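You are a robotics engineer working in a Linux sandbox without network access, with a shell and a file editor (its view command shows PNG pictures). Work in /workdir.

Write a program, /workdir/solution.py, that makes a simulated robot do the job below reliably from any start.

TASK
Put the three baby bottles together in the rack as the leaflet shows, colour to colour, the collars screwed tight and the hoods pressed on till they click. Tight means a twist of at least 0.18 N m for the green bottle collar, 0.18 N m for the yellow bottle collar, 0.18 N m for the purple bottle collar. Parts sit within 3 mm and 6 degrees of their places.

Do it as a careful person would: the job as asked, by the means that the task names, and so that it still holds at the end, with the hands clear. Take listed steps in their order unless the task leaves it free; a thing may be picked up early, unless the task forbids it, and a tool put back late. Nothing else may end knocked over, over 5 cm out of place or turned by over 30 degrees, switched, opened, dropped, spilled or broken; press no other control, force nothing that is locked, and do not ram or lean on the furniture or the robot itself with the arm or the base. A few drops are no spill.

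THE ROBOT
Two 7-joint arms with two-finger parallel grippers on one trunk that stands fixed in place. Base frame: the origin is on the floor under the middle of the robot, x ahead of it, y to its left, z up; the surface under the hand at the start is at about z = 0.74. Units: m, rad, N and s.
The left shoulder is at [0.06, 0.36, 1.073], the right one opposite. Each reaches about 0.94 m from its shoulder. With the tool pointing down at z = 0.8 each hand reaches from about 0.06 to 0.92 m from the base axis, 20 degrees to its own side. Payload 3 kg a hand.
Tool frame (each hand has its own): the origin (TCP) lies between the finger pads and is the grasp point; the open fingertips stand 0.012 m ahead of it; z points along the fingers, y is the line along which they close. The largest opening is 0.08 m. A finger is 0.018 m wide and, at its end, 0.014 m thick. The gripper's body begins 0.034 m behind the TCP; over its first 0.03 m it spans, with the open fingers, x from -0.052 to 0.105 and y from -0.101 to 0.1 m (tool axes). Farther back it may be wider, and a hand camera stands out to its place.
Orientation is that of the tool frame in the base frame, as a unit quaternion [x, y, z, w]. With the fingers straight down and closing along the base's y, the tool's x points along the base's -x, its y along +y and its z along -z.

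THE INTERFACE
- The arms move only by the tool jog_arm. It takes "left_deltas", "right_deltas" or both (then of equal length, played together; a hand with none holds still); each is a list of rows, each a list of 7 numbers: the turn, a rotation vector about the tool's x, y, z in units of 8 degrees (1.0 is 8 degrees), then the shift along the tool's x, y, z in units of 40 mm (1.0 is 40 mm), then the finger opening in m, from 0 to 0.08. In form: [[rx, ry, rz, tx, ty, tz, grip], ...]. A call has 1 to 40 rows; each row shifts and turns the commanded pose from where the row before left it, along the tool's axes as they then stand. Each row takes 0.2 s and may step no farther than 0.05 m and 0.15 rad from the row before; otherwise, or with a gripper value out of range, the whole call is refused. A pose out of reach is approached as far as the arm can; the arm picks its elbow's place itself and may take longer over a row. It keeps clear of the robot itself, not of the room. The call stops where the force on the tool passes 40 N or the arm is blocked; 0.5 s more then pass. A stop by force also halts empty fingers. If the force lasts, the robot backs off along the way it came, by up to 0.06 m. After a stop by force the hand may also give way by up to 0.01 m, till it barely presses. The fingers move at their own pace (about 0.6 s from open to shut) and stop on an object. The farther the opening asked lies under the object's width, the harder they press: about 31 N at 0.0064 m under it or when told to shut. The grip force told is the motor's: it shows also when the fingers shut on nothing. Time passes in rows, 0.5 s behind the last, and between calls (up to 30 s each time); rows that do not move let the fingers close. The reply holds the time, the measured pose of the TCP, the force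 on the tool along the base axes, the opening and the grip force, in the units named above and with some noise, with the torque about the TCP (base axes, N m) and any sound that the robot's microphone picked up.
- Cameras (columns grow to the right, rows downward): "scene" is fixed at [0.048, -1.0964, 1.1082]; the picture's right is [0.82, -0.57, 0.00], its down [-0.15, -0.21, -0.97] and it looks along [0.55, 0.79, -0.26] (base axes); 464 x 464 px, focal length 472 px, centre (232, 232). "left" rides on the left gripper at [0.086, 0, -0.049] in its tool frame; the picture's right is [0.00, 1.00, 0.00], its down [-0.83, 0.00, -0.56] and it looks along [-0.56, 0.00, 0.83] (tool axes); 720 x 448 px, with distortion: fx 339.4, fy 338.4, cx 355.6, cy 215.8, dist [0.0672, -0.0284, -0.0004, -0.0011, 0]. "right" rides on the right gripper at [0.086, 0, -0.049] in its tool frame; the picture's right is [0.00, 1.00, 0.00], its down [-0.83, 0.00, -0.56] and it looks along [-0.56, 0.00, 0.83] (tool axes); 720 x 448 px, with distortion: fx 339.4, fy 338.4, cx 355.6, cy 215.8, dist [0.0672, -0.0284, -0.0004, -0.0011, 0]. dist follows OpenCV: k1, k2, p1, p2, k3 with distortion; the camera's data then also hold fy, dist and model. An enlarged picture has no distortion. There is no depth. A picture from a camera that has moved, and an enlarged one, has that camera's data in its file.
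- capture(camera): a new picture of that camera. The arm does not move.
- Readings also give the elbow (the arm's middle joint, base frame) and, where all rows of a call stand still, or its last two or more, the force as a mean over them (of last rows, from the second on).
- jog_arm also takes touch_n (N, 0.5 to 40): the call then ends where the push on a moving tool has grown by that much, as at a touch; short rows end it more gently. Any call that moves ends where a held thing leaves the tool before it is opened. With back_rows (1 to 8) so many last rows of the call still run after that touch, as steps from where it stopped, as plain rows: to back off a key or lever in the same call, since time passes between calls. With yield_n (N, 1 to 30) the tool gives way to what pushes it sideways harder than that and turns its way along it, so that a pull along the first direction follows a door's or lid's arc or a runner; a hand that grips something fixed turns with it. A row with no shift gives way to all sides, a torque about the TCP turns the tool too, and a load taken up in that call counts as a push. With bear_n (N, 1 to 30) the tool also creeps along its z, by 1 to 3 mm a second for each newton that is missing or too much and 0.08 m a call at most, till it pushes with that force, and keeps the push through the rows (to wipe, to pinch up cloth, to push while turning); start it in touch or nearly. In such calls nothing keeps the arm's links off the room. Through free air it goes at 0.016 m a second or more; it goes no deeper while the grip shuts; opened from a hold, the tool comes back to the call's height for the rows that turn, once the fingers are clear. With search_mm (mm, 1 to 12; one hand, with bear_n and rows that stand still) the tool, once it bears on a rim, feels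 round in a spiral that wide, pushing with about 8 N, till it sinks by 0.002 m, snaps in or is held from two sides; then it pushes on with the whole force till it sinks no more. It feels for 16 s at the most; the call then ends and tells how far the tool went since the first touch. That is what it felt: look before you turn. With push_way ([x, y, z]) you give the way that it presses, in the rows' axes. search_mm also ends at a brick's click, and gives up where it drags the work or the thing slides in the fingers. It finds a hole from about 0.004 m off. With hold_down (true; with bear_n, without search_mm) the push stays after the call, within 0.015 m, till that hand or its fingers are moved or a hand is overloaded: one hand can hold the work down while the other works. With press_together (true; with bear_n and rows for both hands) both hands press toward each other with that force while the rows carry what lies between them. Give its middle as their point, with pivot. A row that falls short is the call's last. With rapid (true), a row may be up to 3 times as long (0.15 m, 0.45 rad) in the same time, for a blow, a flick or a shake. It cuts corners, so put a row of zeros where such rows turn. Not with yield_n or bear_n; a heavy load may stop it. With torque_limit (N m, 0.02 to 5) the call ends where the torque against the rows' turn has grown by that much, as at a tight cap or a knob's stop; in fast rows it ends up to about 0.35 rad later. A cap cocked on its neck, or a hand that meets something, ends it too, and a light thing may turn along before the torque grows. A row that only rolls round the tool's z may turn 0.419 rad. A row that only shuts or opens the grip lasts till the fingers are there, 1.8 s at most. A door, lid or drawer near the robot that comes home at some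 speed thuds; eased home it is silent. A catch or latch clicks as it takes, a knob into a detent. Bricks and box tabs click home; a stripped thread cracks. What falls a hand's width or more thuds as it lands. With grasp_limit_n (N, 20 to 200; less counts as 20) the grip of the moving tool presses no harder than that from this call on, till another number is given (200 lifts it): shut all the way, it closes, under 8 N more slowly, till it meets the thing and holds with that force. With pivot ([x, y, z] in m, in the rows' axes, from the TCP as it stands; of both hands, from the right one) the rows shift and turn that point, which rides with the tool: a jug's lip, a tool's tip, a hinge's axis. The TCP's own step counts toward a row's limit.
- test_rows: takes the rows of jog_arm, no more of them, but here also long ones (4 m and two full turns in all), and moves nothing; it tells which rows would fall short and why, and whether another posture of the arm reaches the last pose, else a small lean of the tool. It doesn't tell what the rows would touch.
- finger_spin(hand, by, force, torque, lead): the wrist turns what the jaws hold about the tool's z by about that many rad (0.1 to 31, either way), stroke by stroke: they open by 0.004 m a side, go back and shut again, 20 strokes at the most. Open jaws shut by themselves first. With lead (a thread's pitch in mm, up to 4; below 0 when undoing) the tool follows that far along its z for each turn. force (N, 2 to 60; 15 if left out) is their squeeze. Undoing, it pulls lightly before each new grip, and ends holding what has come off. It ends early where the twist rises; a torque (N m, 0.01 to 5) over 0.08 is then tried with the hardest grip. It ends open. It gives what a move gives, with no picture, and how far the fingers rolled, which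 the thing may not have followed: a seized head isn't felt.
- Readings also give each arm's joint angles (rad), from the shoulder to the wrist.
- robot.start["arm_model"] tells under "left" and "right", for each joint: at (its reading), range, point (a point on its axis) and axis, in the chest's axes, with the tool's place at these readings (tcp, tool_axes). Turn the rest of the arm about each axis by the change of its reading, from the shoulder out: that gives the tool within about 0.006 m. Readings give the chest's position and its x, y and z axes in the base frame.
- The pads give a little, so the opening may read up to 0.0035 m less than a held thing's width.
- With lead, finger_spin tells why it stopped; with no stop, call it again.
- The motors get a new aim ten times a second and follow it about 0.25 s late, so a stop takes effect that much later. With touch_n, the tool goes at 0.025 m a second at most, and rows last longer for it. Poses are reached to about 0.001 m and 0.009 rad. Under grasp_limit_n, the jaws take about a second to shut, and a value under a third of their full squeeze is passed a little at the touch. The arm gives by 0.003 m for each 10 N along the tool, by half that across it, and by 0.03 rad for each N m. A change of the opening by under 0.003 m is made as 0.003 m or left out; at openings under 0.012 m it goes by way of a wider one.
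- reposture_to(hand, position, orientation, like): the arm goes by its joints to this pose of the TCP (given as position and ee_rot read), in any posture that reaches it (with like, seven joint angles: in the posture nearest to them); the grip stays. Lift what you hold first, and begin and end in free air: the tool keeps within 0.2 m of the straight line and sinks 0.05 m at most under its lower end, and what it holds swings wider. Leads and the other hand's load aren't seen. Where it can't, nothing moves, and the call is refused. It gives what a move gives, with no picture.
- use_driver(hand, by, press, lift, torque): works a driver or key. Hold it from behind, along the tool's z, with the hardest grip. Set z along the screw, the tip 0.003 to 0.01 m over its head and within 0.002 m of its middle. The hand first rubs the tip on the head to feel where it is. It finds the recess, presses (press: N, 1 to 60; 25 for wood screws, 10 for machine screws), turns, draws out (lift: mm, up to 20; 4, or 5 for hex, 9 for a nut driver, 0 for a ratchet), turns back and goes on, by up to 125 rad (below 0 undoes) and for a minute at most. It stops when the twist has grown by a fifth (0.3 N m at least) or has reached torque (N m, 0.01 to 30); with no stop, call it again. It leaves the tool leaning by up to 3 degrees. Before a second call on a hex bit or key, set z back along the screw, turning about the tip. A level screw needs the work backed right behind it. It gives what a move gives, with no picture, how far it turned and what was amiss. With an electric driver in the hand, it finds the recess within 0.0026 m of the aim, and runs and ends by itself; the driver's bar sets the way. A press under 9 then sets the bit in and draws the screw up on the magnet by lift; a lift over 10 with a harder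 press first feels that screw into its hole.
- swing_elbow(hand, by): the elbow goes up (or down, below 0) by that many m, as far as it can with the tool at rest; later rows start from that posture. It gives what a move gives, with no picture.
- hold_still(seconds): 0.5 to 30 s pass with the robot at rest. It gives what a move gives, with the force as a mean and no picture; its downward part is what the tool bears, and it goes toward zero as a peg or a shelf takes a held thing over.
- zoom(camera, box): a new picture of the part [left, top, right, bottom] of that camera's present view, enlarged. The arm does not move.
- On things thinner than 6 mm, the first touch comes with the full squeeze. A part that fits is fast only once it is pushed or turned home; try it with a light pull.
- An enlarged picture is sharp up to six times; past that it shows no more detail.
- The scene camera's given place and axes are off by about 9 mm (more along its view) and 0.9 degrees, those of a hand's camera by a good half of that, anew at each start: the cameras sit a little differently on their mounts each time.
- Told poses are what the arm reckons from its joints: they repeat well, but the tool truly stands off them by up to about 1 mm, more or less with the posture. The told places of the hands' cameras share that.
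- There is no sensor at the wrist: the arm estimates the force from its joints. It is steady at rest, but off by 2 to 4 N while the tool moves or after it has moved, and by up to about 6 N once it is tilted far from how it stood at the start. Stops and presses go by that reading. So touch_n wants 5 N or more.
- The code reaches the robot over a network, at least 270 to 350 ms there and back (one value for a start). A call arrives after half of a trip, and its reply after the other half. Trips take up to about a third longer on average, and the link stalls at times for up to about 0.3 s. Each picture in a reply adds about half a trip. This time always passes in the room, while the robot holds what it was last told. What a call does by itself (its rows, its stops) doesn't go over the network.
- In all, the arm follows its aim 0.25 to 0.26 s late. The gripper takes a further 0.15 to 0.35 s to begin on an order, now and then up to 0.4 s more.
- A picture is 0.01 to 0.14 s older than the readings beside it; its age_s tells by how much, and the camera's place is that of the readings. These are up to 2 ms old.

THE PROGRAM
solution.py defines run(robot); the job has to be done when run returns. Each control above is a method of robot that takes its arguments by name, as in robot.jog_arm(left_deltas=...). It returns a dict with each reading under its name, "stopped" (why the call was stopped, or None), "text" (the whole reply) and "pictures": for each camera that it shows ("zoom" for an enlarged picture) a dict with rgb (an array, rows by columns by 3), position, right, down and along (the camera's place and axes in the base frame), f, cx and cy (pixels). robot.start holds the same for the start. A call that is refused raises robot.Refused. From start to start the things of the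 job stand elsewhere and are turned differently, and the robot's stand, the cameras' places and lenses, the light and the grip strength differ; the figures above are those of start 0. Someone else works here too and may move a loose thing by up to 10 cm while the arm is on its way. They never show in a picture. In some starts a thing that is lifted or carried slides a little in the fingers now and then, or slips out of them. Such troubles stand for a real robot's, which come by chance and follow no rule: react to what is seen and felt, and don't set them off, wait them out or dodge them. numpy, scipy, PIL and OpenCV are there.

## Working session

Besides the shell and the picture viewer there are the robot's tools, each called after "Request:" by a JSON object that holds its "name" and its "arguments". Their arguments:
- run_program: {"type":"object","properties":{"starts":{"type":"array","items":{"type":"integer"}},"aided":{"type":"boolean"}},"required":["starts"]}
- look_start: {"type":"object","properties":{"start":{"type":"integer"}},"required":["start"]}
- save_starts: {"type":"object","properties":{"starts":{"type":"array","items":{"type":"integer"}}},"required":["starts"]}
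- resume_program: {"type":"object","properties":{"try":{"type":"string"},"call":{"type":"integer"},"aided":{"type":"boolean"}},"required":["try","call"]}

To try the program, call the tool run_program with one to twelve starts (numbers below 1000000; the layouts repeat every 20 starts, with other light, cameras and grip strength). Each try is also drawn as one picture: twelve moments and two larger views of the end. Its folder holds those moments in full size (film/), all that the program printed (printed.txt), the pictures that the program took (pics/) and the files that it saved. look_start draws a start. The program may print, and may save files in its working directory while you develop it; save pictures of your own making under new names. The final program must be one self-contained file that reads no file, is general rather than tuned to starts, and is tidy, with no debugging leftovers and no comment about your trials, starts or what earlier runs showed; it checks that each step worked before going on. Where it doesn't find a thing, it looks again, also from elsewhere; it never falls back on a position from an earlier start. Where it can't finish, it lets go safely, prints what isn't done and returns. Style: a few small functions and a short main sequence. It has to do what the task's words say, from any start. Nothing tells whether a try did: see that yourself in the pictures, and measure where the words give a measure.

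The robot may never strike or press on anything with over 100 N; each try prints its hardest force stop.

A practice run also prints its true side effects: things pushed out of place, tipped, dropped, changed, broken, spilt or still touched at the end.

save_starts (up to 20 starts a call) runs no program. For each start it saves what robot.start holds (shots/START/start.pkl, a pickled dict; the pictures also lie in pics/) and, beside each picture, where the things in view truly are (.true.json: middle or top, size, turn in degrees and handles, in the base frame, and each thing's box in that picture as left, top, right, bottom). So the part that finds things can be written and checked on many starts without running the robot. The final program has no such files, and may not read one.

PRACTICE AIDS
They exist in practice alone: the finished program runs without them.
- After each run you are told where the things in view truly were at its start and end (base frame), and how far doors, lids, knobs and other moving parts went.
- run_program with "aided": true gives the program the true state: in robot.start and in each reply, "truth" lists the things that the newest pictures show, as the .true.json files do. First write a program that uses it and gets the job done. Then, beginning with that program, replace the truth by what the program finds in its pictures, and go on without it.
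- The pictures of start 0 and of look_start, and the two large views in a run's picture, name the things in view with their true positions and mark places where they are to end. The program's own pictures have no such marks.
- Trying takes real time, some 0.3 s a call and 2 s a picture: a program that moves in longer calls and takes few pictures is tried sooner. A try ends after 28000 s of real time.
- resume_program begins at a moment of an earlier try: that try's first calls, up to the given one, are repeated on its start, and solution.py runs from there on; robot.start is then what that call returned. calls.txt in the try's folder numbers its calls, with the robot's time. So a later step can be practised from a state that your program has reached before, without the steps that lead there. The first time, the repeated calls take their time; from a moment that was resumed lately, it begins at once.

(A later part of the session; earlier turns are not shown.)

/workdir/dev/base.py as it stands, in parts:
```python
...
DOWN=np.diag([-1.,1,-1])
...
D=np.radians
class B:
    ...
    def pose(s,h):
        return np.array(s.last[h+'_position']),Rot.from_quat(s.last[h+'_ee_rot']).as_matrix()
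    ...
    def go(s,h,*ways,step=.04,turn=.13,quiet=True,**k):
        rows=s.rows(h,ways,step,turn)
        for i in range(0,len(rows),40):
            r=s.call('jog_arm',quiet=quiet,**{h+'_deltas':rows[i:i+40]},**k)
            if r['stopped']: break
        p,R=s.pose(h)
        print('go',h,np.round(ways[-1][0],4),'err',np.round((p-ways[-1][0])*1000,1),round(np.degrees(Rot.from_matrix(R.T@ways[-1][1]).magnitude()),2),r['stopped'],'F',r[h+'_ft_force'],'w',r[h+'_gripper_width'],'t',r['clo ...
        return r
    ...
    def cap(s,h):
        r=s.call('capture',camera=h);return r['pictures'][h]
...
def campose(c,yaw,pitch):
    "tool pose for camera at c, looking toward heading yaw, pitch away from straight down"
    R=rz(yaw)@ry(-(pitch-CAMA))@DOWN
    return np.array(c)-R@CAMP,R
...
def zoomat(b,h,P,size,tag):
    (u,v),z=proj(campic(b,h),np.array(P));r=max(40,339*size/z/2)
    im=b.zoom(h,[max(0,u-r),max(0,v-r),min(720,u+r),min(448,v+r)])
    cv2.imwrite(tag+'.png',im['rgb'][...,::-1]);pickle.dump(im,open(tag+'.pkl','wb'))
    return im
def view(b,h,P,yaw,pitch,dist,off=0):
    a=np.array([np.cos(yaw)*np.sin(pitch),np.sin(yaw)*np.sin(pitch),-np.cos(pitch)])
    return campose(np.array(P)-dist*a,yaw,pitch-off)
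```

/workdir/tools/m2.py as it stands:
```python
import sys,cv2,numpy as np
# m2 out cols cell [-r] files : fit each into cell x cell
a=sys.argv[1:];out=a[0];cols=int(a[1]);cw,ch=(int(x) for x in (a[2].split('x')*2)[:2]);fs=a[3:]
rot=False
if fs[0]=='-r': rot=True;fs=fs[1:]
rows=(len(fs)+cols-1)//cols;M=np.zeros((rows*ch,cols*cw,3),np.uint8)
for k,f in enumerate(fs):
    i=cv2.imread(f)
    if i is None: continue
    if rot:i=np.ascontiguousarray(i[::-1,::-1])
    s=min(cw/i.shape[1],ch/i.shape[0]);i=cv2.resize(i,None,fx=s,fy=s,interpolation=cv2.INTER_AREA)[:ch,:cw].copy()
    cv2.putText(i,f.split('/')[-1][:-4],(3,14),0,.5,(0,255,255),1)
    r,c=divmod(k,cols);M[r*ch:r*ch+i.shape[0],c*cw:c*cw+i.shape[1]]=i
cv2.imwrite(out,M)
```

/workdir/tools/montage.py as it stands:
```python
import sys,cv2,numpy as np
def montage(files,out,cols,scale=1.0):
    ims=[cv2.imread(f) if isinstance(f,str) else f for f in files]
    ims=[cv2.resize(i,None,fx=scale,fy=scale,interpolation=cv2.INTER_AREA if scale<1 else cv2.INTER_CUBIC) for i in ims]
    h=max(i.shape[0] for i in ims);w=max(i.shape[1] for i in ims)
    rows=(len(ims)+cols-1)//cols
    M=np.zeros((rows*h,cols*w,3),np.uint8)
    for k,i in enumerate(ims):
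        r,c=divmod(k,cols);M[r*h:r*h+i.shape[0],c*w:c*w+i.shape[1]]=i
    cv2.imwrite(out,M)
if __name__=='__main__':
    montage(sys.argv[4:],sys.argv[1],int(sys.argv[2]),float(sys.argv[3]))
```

View /workdir/view/a.png

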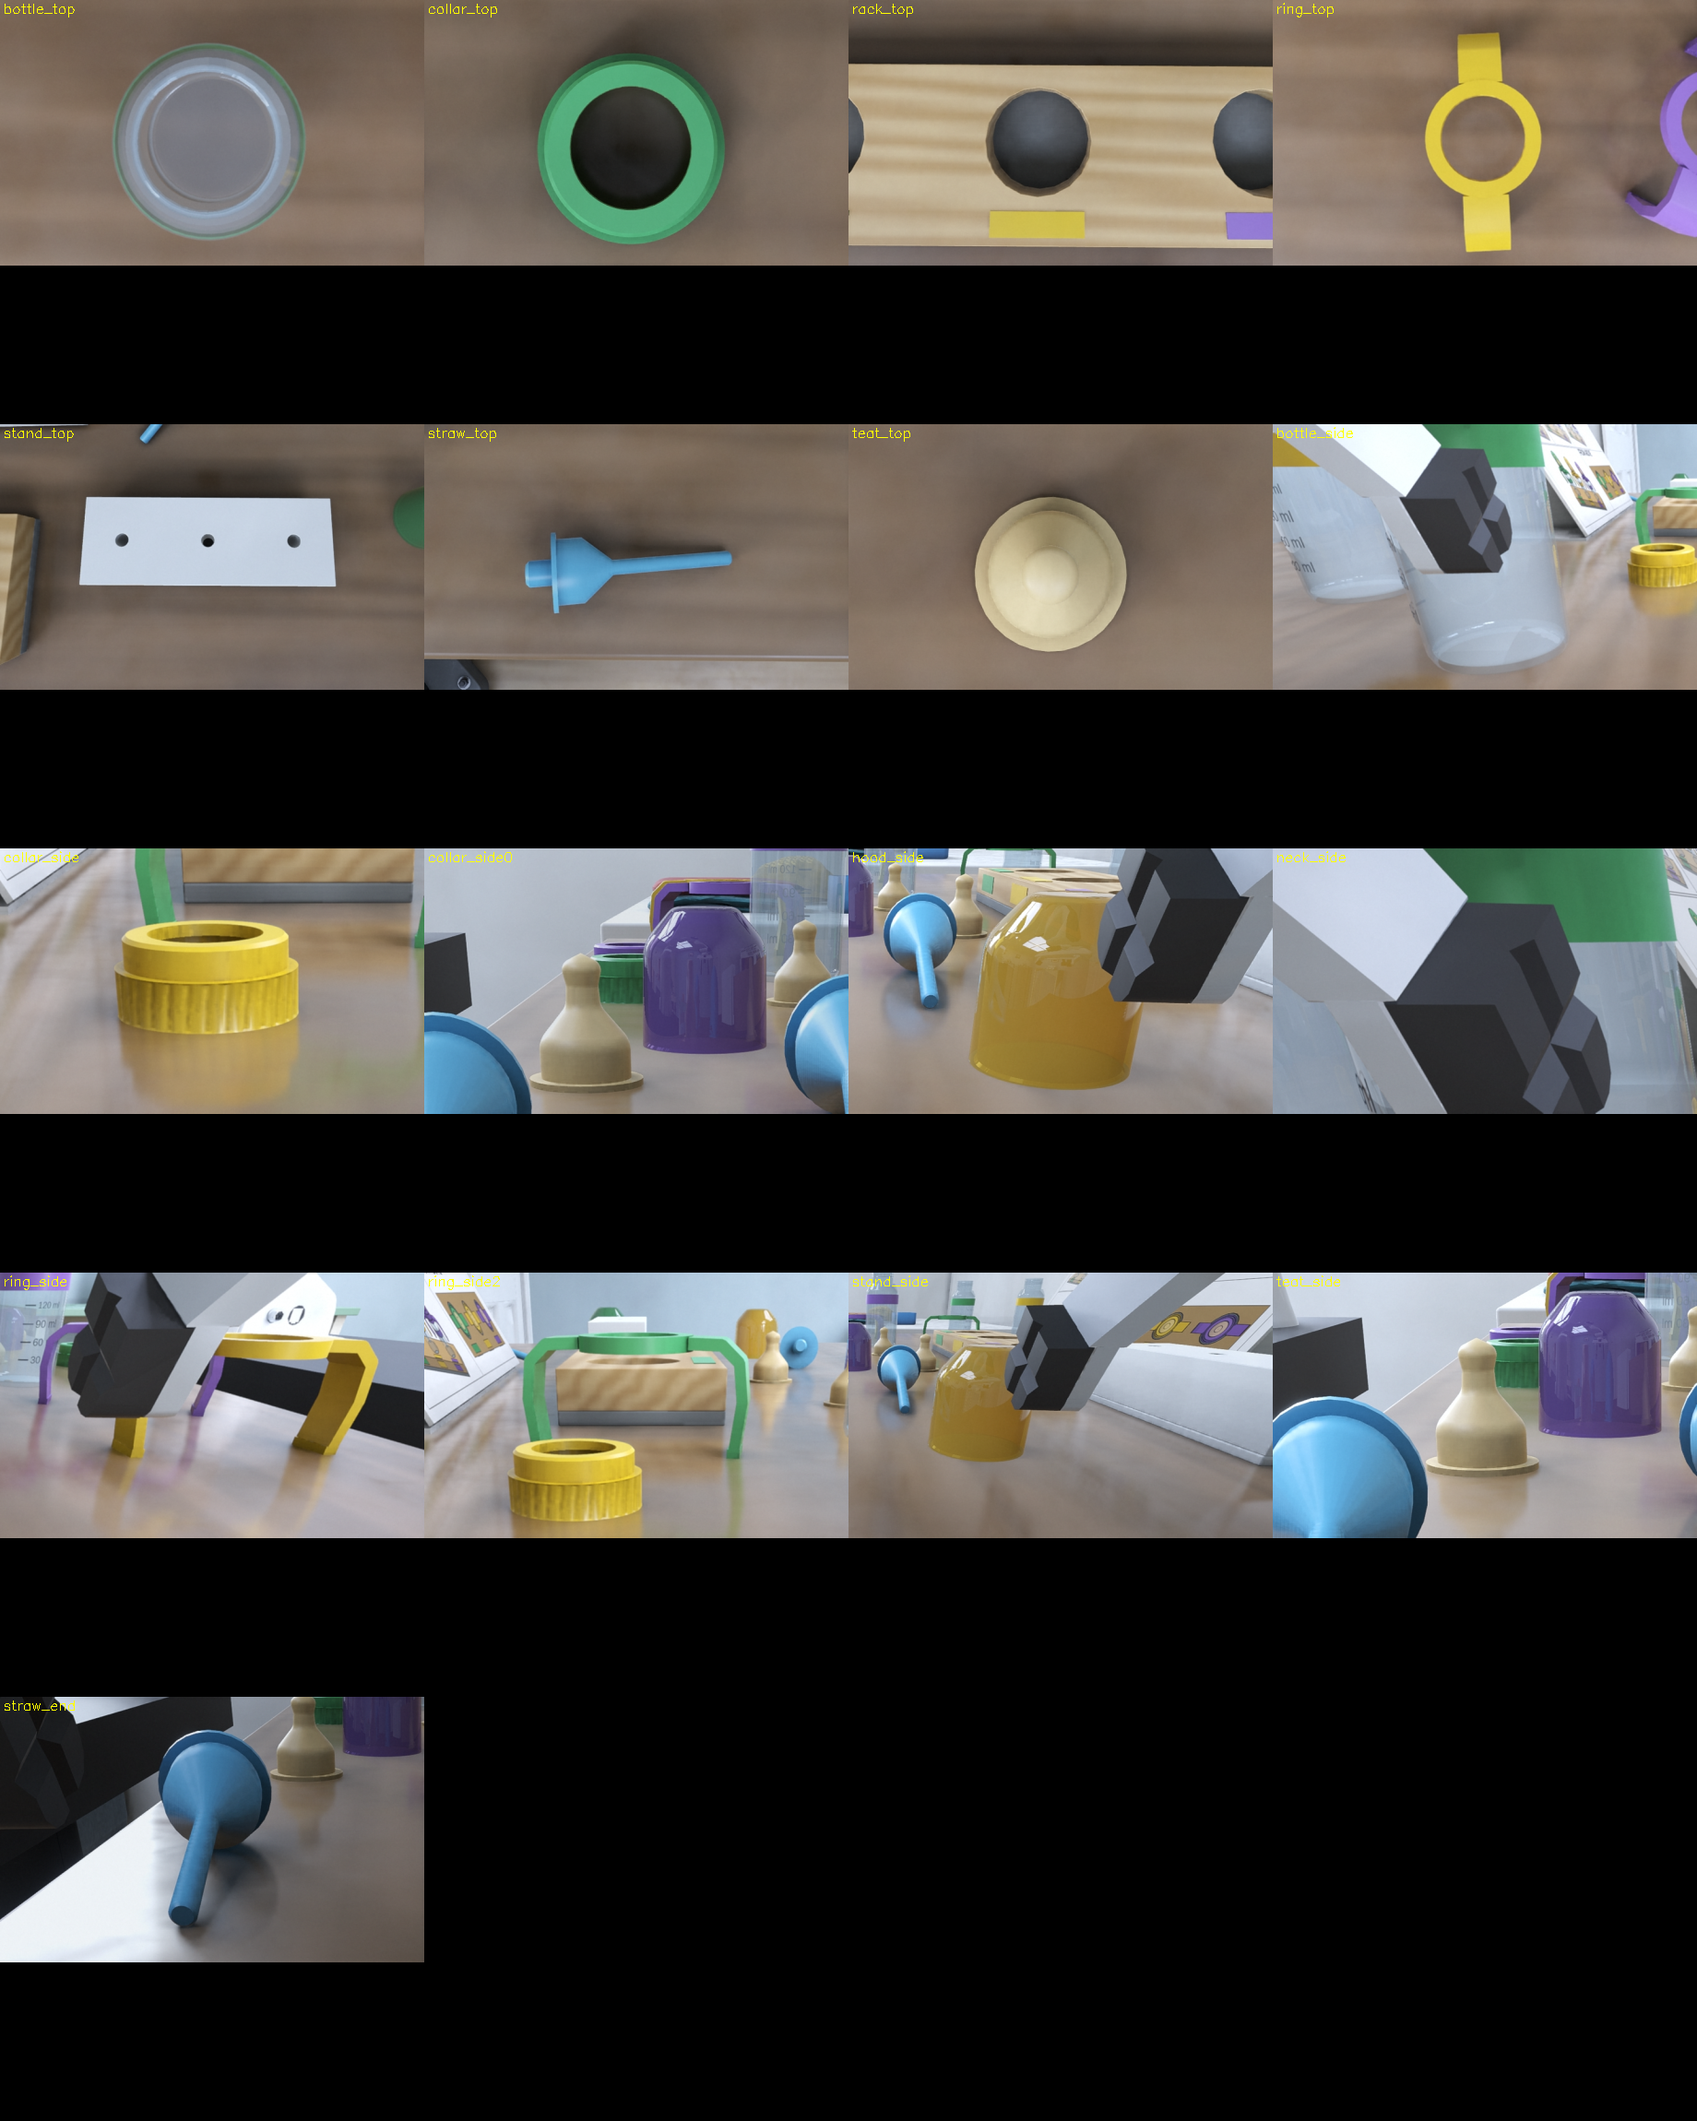

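```bash
cd /workdir; cat >> dev/base.py <<'E'
def save(b,h,tag):
    im=b.cap(h);cv2.imwrite(tag+'.png',im['rgb'][...,::-1]);im=dict(im);im['tool']=b.pose(h);im['joints']=b.last[h+'_joint angles'];pickle.dump(im,open(tag+'.pkl','wb'));return im
E
cat > dev/e3.py <<'E'
def run(robot):
    b=B(robot)
    K=[.585,-.19,.77]
    b.go('left',([.45,.45,1.1],DOWN))
    V=[(0,10,.3),(0,35,.3),(0,50,.33),(45,30,.3),(90,20,.3),(90,45,.33),(-45,30,.3),(-90,20,.3),(-90,45,.33),(0,0,.4)]
    for i,(y,p,d) in enumerate(V):
        b.go('right',view(b,'right',K,D(y),D(p),d,-D(8)));save(b,'right',f'R{i}');zoomat(b,'right',K,.13,f'Rz{i}')
    q=campose([.437,-.60,.80],D(0),D(60))
    b.go('right',campose([.6,-.5,1.05],D(0),D(20)));save(b,'right','R10')
    q=campose([.59,-.80,.83],D(90),D(55))
    b.go('right',(q[0]+[0,0,.25],q[1]));save(b,'right','R11')
    b.go('right',([.5,-.6,1.1],DOWN))
    for i,(y,p,d) in enumerate(V):
        b.go('left',view(b,'left',K,D(y-30),D(p),d,-D(8)));save(b,'left',f'L{i}');zoomat(b,'left',K,.13,f'Lz{i}')
    q=campose([.663,.55,.84],D(-90),D(70))
    b.go('left',([.6,.2,1.15],DOWN),(q[0]+[0,0,.25],q[1]),q)
    save(b,'left','L10')
    zoomat(b,'left',[.663,.317,.799],.14,'bottle_side');zoomat(b,'left',[.663,.317,.84],.06,'neck_side')
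    q=campose([.404,.48,.82],D(-90),D(65))
    b.go('left',q);zoomat(b,'left',[.404,.239,.765],.09,'ring_side')
E
cat dev/base.py dev/e3.py > solution.py
```

```text
(no output)
```

Request:
{"name": "run_program", "arguments": {"starts": [0]}}

```text
start 0: the program ran to its end; ended at 98 s after 72 calls; force stops 0; side effects: none; picture: runs/005_start0/film.png
truly, at the start (base frame, m): green banded baby bottle middle [0.663, 0.317, 0.799], turned 114.0 degrees; green handle ring middle [0.586, 0.069, 0.765], turned 171.0 degrees; vent straw middle [0.346, -0.535, 0.752], turned -177.0 degrees; bottle teat middle [0.445, -0.115, 0.759], turned 170.0 degrees; yellow banded baby bottle middle [0.787, 0.221, 0.799], turned 149.0 degrees; yellow handle ring middle [0.404, 0.239, 0.765], turned 3.0 degrees; vent straw middle [0.734, -0.488, 0.752], turned 50.0 degrees; bottle teat middle [0.359, -0.359, 0.759], turned -69.0 degrees; purple banded baby bottle middle [0.45, 0.024, 0.799], turned -173.0 degrees; purple handle ring middle [0.41, 0.13, 0.765], turned -25.0 degrees; vent straw middle [0.437, -0.444, 0.752], turned 165.0 degrees; bottle teat middle [0.48, -0.278, 0.759], turned 55.0 degrees; green bottle collar middle [0.358, -0.093, 0.75], turned 122.0 degrees; green bottle hood middle [0.635, -0.678, 0.764], turned 49.0 degrees; yellow bottle collar middle [0.606, 0.181, 0.75], turned 172.0 degrees; yellow bottle hood middle [0.464, -0.561, 0.764], turned 70.0 degrees
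truly, at the end (base frame, m): green banded baby bottle middle [0.663, 0.317, 0.799], turned 114.0 degrees; green handle ring middle [0.586, 0.069, 0.765], turned 171.0 degrees; vent straw middle [0.346, -0.535, 0.752], turned -177.0 degrees; bottle teat middle [0.445, -0.115, 0.759], turned 170.0 degrees; yellow banded baby bottle middle [0.787, 0.221, 0.799], turned 149.0 degrees; yellow handle ring middle [0.404, 0.239, 0.765], turned 3.0 degrees; vent straw middle [0.734, -0.488, 0.752], turned 50.0 degrees; bottle teat middle [0.359, -0.359, 0.759], turned -69.0 degrees; purple banded baby bottle middle [0.45, 0.024, 0.799], turned -173.0 degrees; purple handle ring middle [0.41, 0.13, 0.765], turned -25.0 degrees; vent straw middle [0.437, -0.444, 0.752], turned 165.0 degrees; bottle teat middle [0.48, -0.278, 0.759], turned 55.0 degrees; green bottle collar middle [0.358, -0.093, 0.75], turned 122.0 degrees; green bottle hood middle [0.635, -0.678, 0.764], turned 49.0 degrees; yellow bottle collar middle [0.606, 0.181, 0.75], turned 172.0 degrees; yellow bottle hood middle [0.464, -0.561, 0.764], turned 70.0 degrees
   0.9944] err [-0.5  0.6  0.2] 0.27 None F [-0.8, 0.2, -1.4] w 0.08 t 3.9 []
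go right [ 0.5054 -0.19    0.9804] err [ 0.  -0.4 -0.4] 0.4 None F [2.0, 1.8, -0.5] w 0.08 t 6.7 []
go right [ 0.4307 -0.19    0.9719] err [0.4 0.4 0.4] 0.47 None F [2.9, 1.7, 0.9] w 0.08 t 9.1 []
go right [ 0.5419 -0.2331  0.9866] err [0.  0.6 0.8] 0.4 None F [-2.0, 1.3, 0.2] w 0.08 t 12.5 []
go right [ 0.585  -0.2124  0.9939] err [ 0.1  0.2 -0.5] 0.23 None F [-1.7, 2.5, -1.0] w 0.08 t 15.8 []
go right [ 0.585  -0.3262  0.9846] err [-0.1 -0.1  0.7] 0.57 None F [0.0, 0.8, -2.2] w 0.08 t 18.4 []
go right [ 0.5419 -0.1469  0.9866] err [ 0.1 -1.  -0.3] 0.4 None F [0.5, 1.6, 0.2] w 0.08 t 24.2 []
go right [ 0.585  -0.1676  0.9939] err [ 0.2  0.6 -0.7] 0.08 None F [-0.3, 0.5, -1.0] w 0.08 t 27.6 []
go right [ 0.585  -0.0538  0.9846] err [ 0.3 -0.4  0.5] 0.17 None F [1.4, 0.6, -0.5] w 0.08 t 30.6 []
go right [ 0.6405 -0.19    1.088 ] err [-0.1  2.   0.4] 0.34 None F [-0.9, 0.7, -0.2] w 0.08 t 35.3 []
go right [ 0.6713 -0.5     0.9814] err [-1.2 -1.2  0.8] 0.27 None F [-0.1, 1.8, -1.7] w 0.08 t 39.0 []
go right [ 0.59   -0.7022  1.0647] err [0.  0.1 0.2] 0.3 None F [-1.3, 1.8, -1.4] w 0.08 t 43.0 []
go right [ 0.5 -0.6  1.1] err [ 0.8 -0.2  0.3] 0.34 None F [0.5, 1.3, -0.1] w 0.08 t 47.2 []
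go left [ 0.5995 -0.1984  0.9944] err [-11.9  45.7   7.5] 2.75 None F [-0.7, 0.8, 0.7] w 0.08 t 51.8 []
go left [ 0.5161 -0.1502  0.9804] err [-0.3  0.8 -0. ] 0.47 None F [-0.5, 1.7, -1.0] w 0.08 t 55.6 []
go left [ 0.4513 -0.1128  0.9719] err [ 1.   0.8 -0.9] 0.33 None F [0.4, 0.3, -0.7] w 0.08 t 58.2 []
go left [ 0.5261 -0.2058  0.9866] err [-0.3  0.1  1.2] 0.37 None F [-1.1, 0.9, -0.9] w 0.08 t 62.2 []
go left [ 0.5738 -0.2094  0.9939] err [ 0.3 -0.5 -0.1] 0.25 None F [0.6, -0.9, 0.4] w 0.08 t 65.5 []
go left [ 0.5169 -0.3079  0.9846] err [24.4 45.7  3.6] 11.59 None F [-0.1, 1.7, -0.1] w 0.08 t 68.1 []
go left [ 0.5692 -0.1311  0.9866] err [-0.7  0.5  0.6] 0.33 None F [-0.4, 0.1, -1.0] w 0.08 t 73.9 []
go left [ 0.5962 -0.1706  0.9939] err [ 0.9 -0.  -0.4] 0.19 None F [-1.2, 0.9, -1.4] w 0.08 t 77.1 []
go left [ 0.6531 -0.0721  0.9846] err [-0.7 -0.7 -0.2] 0.18 None F [0.7, 0.0, 0.6] w 0.08 t 80.5 []
go left [ 0.6331 -0.2177  1.088 ] err [ 10.6  84.6 -59.2] 56.39 None F [-0.2, 1.1, -0.1] w 0.08 t 84.8 []
go left [0.663  0.4516 0.8505] err [-1.1  0.1 -1. ] 0.24 None F [-0.5, 0.2, 1.1] w 0.08 t 93.3 []
go left [0.404  0.381  0.8219] err [-0.8 -0.6  0.1] 0.25 None F [0.9, -0.2, 0.7] w 0.08 t 97.2 []
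```

```bash
cd /workdir; cat > dev/ba.py <<'E'
# SIFT bundle adjustment of the camera mount (offline, for measuring)
import numpy as np,cv2,pickle,sys,glob
from scipy.optimize import least_squares
from scipy.spatial.transform import Rotation as Rot
def load(f): return pickle.load(open(f,'rb'))
def norm(p,uv):
    K=np.array([[p['f'],0,p['cx']],[0,p.get('fy',p['f']),p['cy']],[0,0,1]])
    return cv2.undistortPoints(np.asarray(uv,float).reshape(-1,1,2),K,np.array(p.get('dist',np.zeros(5)))).reshape(-1,2)
def cam(p,m):
    R=np.stack([p['right'],p['down'],p['along']],1)
    U,_,V=np.linalg.svd(R);R=U@V
    return p['position']+R@m[:3],R@Rot.from_rotvec(m[3:6]).as_matrix()
def ba(files,off=0.5):
    P=[load(f) for f in files];sift=cv2.SIFT_create(contrastThreshold=.02,enable_precise_upscale=True);F=[]
    for p in P:
        k,d=sift.detectAndCompute(cv2.cvtColor(p['rgb'],cv2.COLOR_RGB2GRAY),None)
        F.append((norm(p,np.array([a.pt for a in k])+off),d))
    M=[]
    for i in range(len(P)):
        for j in range(i):
            for a,b in cv2.BFMatcher().knnMatch(F[i][1],F[j][1],k=2):
                if a.distance<.7*b.distance: M.append([i,j,*F[i][0][a.queryIdx],*F[j][0][a.trainIdx]])
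    M=np.array(M);I=M[:,0].astype(int);J=M[:,1].astype(int)
    def res(m,full=False):
        C=[cam(p,m) for p in P];c=np.array([a for a,b in C]);R=np.array([b for a,b in C])
        a=np.einsum('nij,nj->ni',R[I],np.c_[M[:,2:4],np.ones(len(M))]);b=np.einsum('nij,nj->ni',R[J],np.c_[M[:,4:6],np.ones(len(M))])
        n=np.cross(a,b);n/=np.linalg.norm(n,axis=1)[:,None];d=c[J]-c[I]
        ta=np.einsum('ni,ni->n',np.cross(d,b),n)/np.einsum('ni,ni->n',np.cross(a,b),n)
        if full: return c[I]+a*ta[:,None],ta
        return np.einsum('ni,ni->n',d,n)*1000
    X,t=res(np.zeros(6),True);ok=(t>.15)&(t<.7)&(X[:,2]>.72)&(abs(res(np.zeros(6)))<15)
    m=np.zeros(6)
    for s in (3,1,.4):
        m=least_squares(lambda m:res(m)[ok],m,loss='cauchy',f_scale=s,x_scale=.001).x
    r=res(m)[ok];print(len(M),ok.sum(),'mount mm',m[:3]*1000,'deg',np.degrees(m[3:]),'mad',np.median(abs(r)))
    return m,res(m,True)[0][ok&(abs(res(m))<.5)]
if __name__=='__main__':
    np.set_printoptions(precision=2,suppress=True)
    for h in 'RL':
        fs=sorted(glob.glob(f'runs/005_start0/{h}[0-9]*.pkl'))
        for off in (0,.5): m,X=ba(fs,off)
        np.save(f'dev/mount0{h}.npy',m)
        L=X[(X[:,0]>.69)&(X[:,2]>.76)&(abs(X[:,1]+.2)<.22)]
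        A=np.c_[np.ones(len(L)),L[:,1]+.2,L[:,2]-.74];q=least_squares(lambda q:A@q-L[:,0],[.7,0,.5],loss='cauchy',f_scale=.001).x;print('leaflet',q*1000,L.min(0),L.max(0))
        T=X[(abs(X[:,0]-.585)<.04)&(abs(X[:,1]+.2)<.17)];print(np.percentile(T[:,2],[25,50,75])*1000)
E
python3 dev/ba.py; cd runs/005_start0; python3 ../../tools/m2.py ../../view/a.png 3 600x375 -r Rz0.png Rz2.png Rz5.png bottle_side.png neck_side.png ring_side.png
```

```text
9040 5297 mount mm [-1.65  2.16  2.85] deg [-0.42  0.02 -0.25] mad 0.2766805194945056
9040 5296 mount mm [-1.67  2.11  2.65] deg [-0.36 -0.05 -0.21] mad 0.2662529922033826
leaflet [700.1  -29.27 579.01] [ 0.7  -0.39  0.76] [0.85 0.   0.94]
[768.34 769.45 770.43]
9016 6007 mount mm [-2.18  1.41  5.28] deg [ 0.03  0.47 -0.1 ] mad 0.2520611745837967
9016 6012 mount mm [-2.26  1.34  5.06] deg [ 0.08  0.42 -0.09] mad 0.2532467892688694
leaflet [699.52 -29.81 576.06] [ 0.7  -0.39  0.76] [0.82 0.   0.94]
[768.58 769.96 771.01]
```

View /workdir/view/a.png

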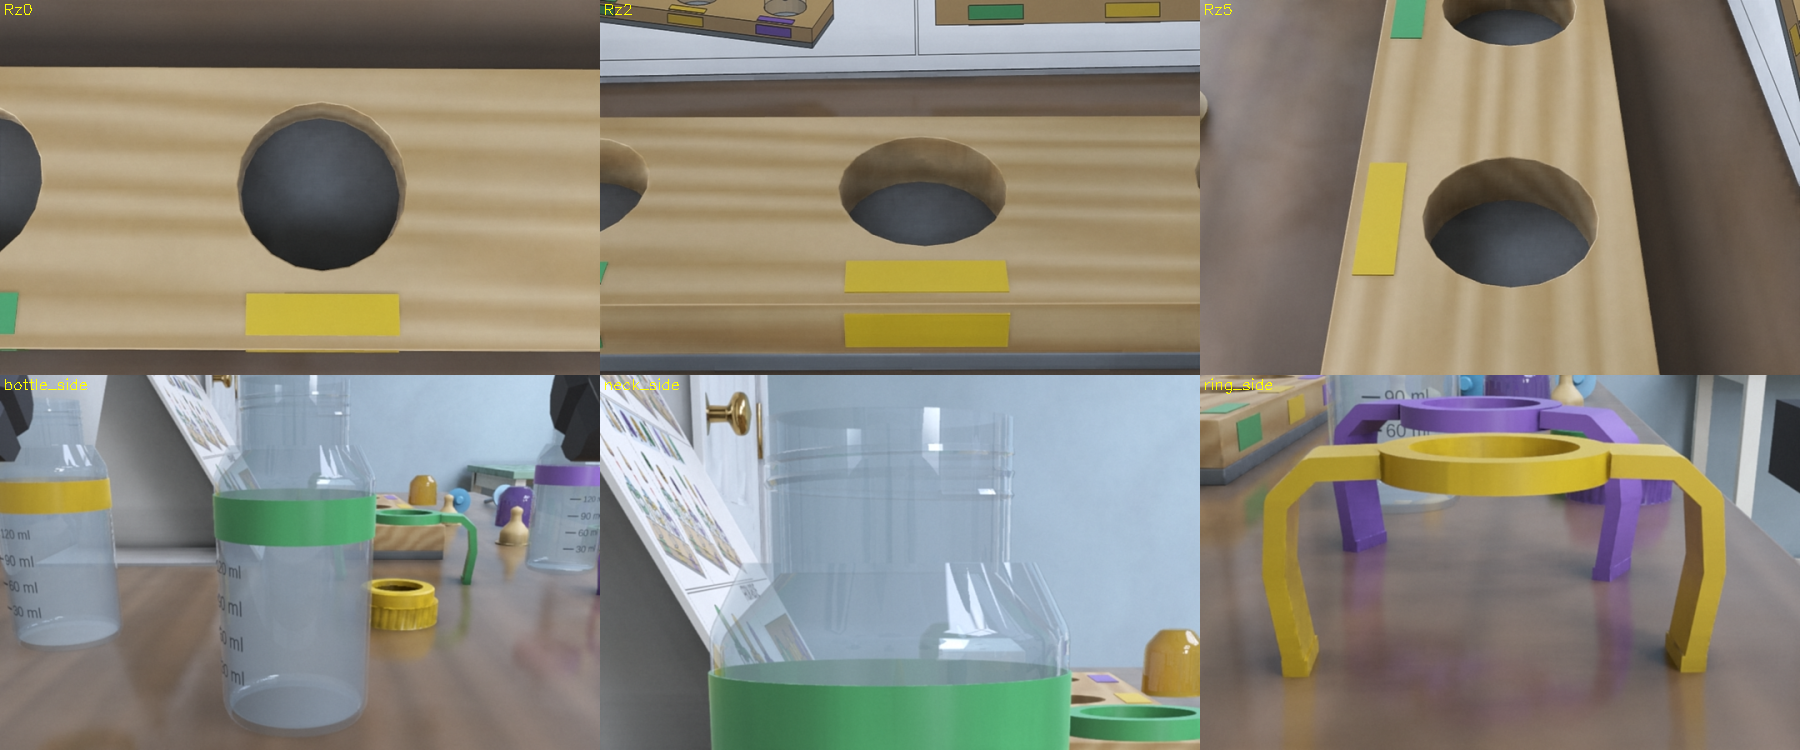

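```bash
cd /workdir; cat > dev/ortho.py <<'E'
import sys;sys.path[:0]=['dev','tools']
from ba import *
from montage import montage
def ortho(f,m,o,ex,ey,xr,yr,s,grid=10):
    p=load(f) if isinstance(f,str) else f;c,R=cam(p,m)
    X,Y=np.meshgrid(np.arange(xr[0],xr[1],1/s),np.arange(yr[1],yr[0],-1/s))
    P=np.array(o)+(X[...,None]*np.array(ex)+Y[...,None]*np.array(ey))/1000
    q=(P-c)@R;x=q[...,0]/q[...,2];y=q[...,1]/q[...,2]
    if 'dist' in p:
        k=p['dist'];r2=x*x+y*y;g=1+k[0]*r2+k[1]*r2*r2
        x,y=x*g+2*k[2]*x*y+k[3]*(r2+2*x*x),y*g+k[2]*(r2+2*y*y)+2*k[3]*x*y
    im=cv2.remap(p['rgb'][...,::-1].copy(),(p['cx']-.5+p['f']*x).astype('f'),(p['cy']-.5+p.get('fy',p['f'])*y).astype('f'),cv2.INTER_CUBIC)
    ov=im.copy()
    for gx in range(int(np.ceil(xr[0]/grid))*grid,xr[1],grid):
        u=int(round((gx-xr[0])*s));cv2.line(ov,(u,0),(u,im.shape[0]),(0,0,255));cv2.putText(im,str(gx),(u+2,12),0,.4,(255,255,255));cv2.putText(ov,str(gx),(u+2,12),0,.4,(255,255,255))
    for gy in range(int(np.ceil(yr[0]/grid))*grid,yr[1],grid):
        v=int(round((yr[1]-gy)*s));cv2.line(ov,(0,v),(im.shape[1],v),(0,0,255));cv2.putText(im,str(gy),(2,v-2),0,.4,(255,255,255));cv2.putText(ov,str(gy),(2,v-2),0,.4,(255,255,255))
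    return cv2.addWeighted(im,.6,ov,.4,0)
def side(f,m,o,xr,yr,s,grid=10):
    p=load(f) if isinstance(f,str) else f;d=np.array(o)-cam(p,m)[0];d[2]=0;d/=np.linalg.norm(d)
    return ortho(p,m,o,[d[1],-d[0],0],[0,0,1],xr,yr,s,grid)
mR=np.load('dev/mount0R.npy');mL=np.load('dev/mount0L.npy')
E
python3 - <<'E'
exec(open('dev/ortho.py').read())
a='runs/004_start0/';b='runs/005_start0/'
ims=[side(b+'neck_side.pkl',mL,[.663,.317,.74],(-30,30),(65,125),10),
side(a+'teat_side.pkl',mR,[.359,-.359,.74],(-30,30),(-10,50),10),
side(a+'collar_side.pkl',mL,[.606,.181,.74],(-30,30),(-15,45),10),
side(a+'hood_side.pkl',mR,[.464,-.561,.74],(-30,30),(-5,55),10),
side(b+'bottle_side.pkl',mL,[.663,.317,.74],(-60,60),(-10,110),5),
ortho(b+'ring_side.pkl',mL,[.404,.239,.74],[np.cos(.052),np.sin(.052),0],[0,0,1],(-60,60),(-30,90),5)]
montage(ims,'view/a.png',3)
t=np.radians(80);y=np.radians(-177+90);ax=np.array([np.cos(y)*np.sin(t),np.sin(y)*np.sin(t),-np.cos(t)]);print(ax)
ims=[ortho(a+'straw_top.pkl',mR,[.346,-.535,.7515],ax,np.cross([0,0,1],ax)/np.sin(t),(-60,60),(-30,30),7.5),
ortho(a+'ring_top.pkl',mL,[.404,.239,.79],[np.cos(.052),np.sin(.052),0],[-np.sin(.052),np.cos(.052),0],(-60,60),(-30,30),7.5),
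ortho(a+'rack_top.pkl',mR,[.585,-.21,.77],[0,1,0],[-1,0,0],(-90,90),(-50,50),5),
ortho(a+'stand_top.pkl',mR,[.6,-.51,.77],[0,1,0],[-1,0,0],(-90,90),(-50,50),5),
ortho(a+'collar_top.pkl',mR,[.358,-.093,.76],[0,1,0],[-1,0,0],(-45,45),(-25,25),10),
ortho(a+'bottle_top.pkl',mL,[.663,.317,.858],[0,1,0],[-1,0,0],(-45,45),(-25,25),10)]
montage(ims,'view/b.png',2)
E
```

```text
[ 0.05154086 -0.98345811 -0.17364818]
```

View /workdir/view/a.png

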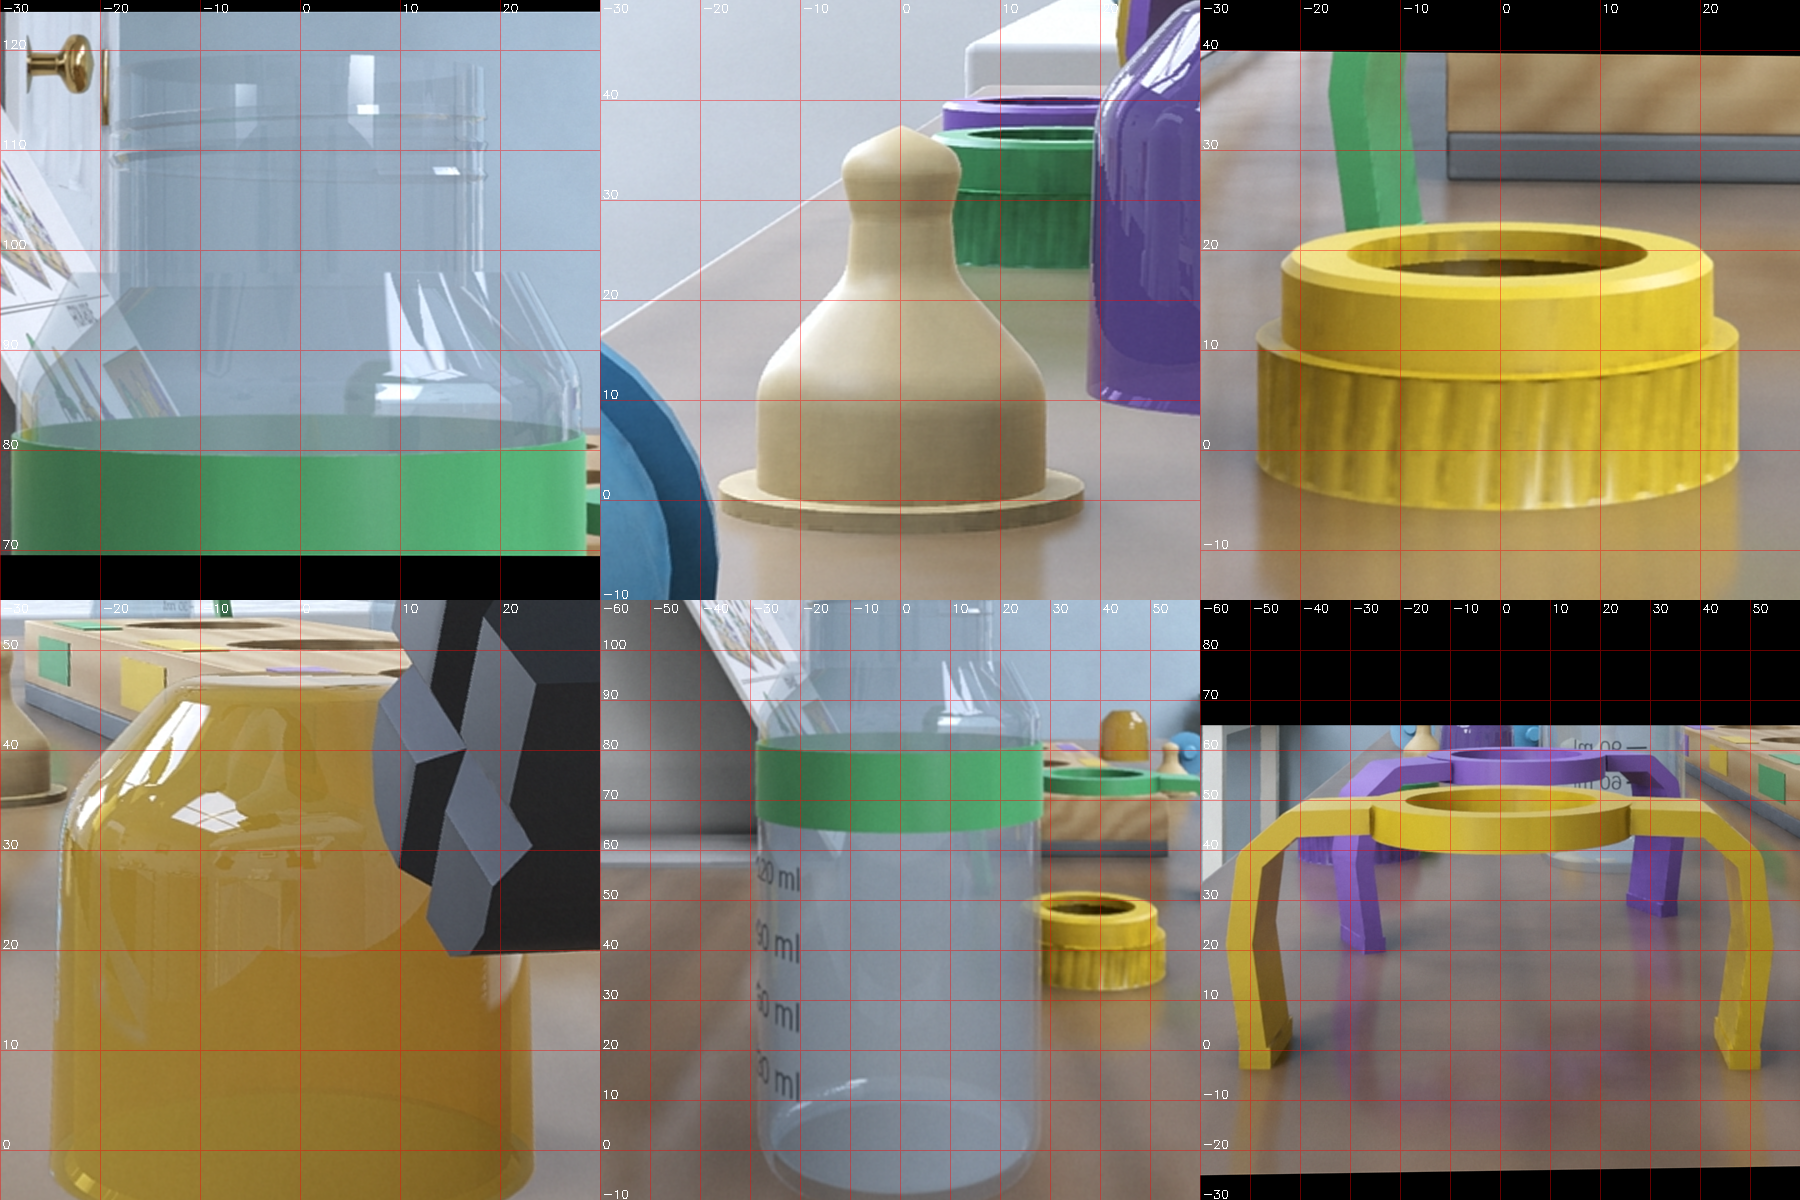

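View /workdir/view/b.png

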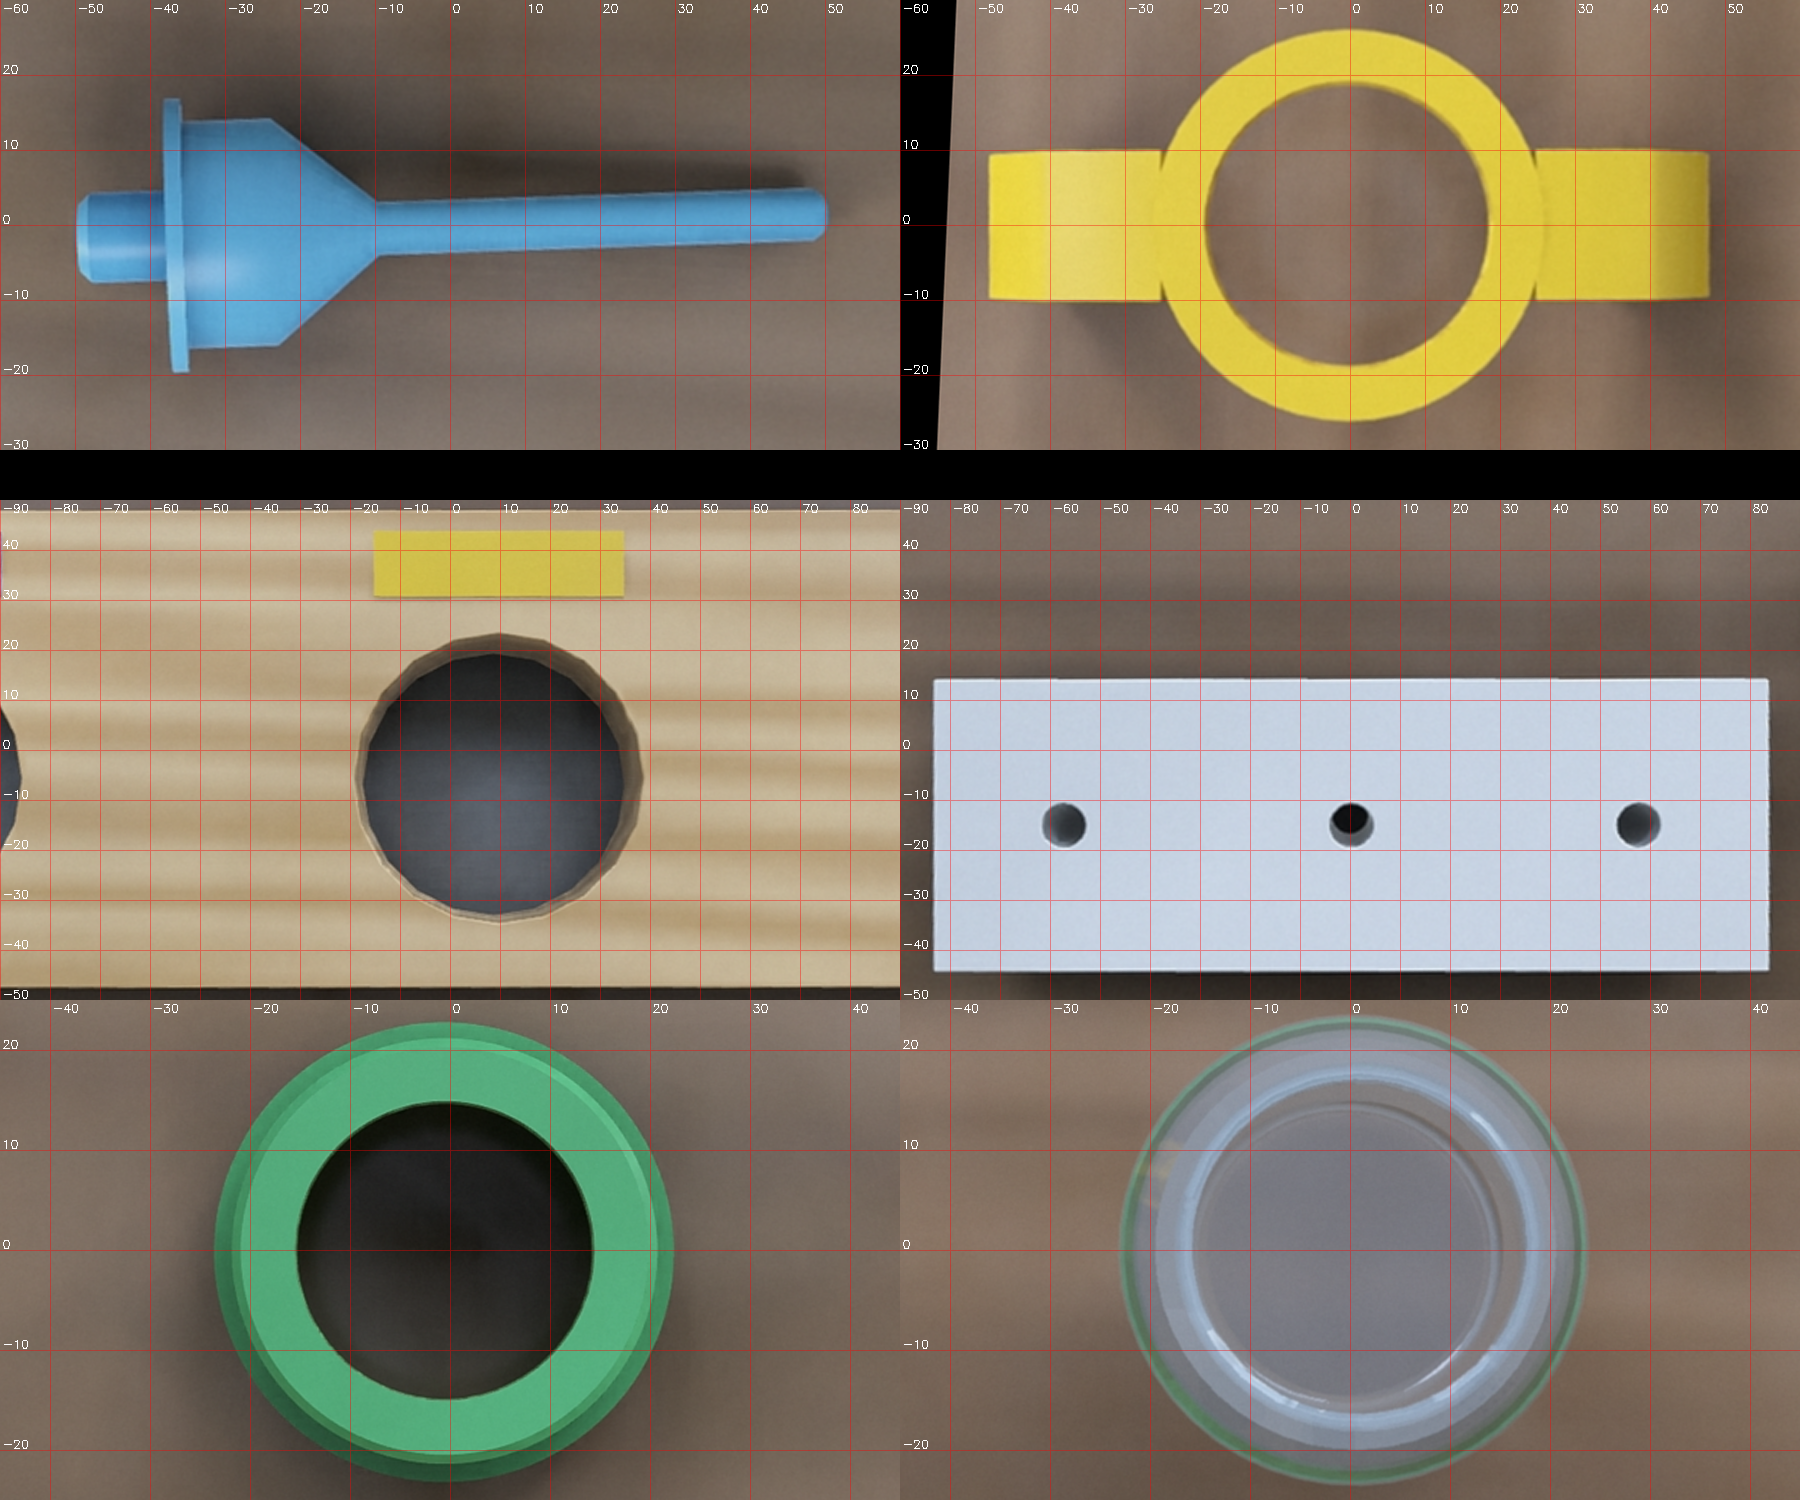

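```bash
cd /workdir
python3 - <<'E'
exec(open('dev/ortho.py').read())
a='runs/004_start0/';b='runs/005_start0/'
ims=[ortho(b+'R9.pkl',mR,[.59,-.2,.77],[0,1,0],[-1,0,0],(-420,220),(-60,70),2.8,20),
ortho(b+'R10.pkl',mR,[.59,-.2,.78],[0,1,0],[-1,0,0],(-420,220),(-60,20),2.8,20),
ortho(b+'R11.pkl',mR,[.59,-.2,.78],[0,1,0],[-1,0,0],(-420,220),(-60,20),2.8,20)]
cv2.imwrite('view/a.png',np.vstack(ims))
E
```

```text
(no output)
```

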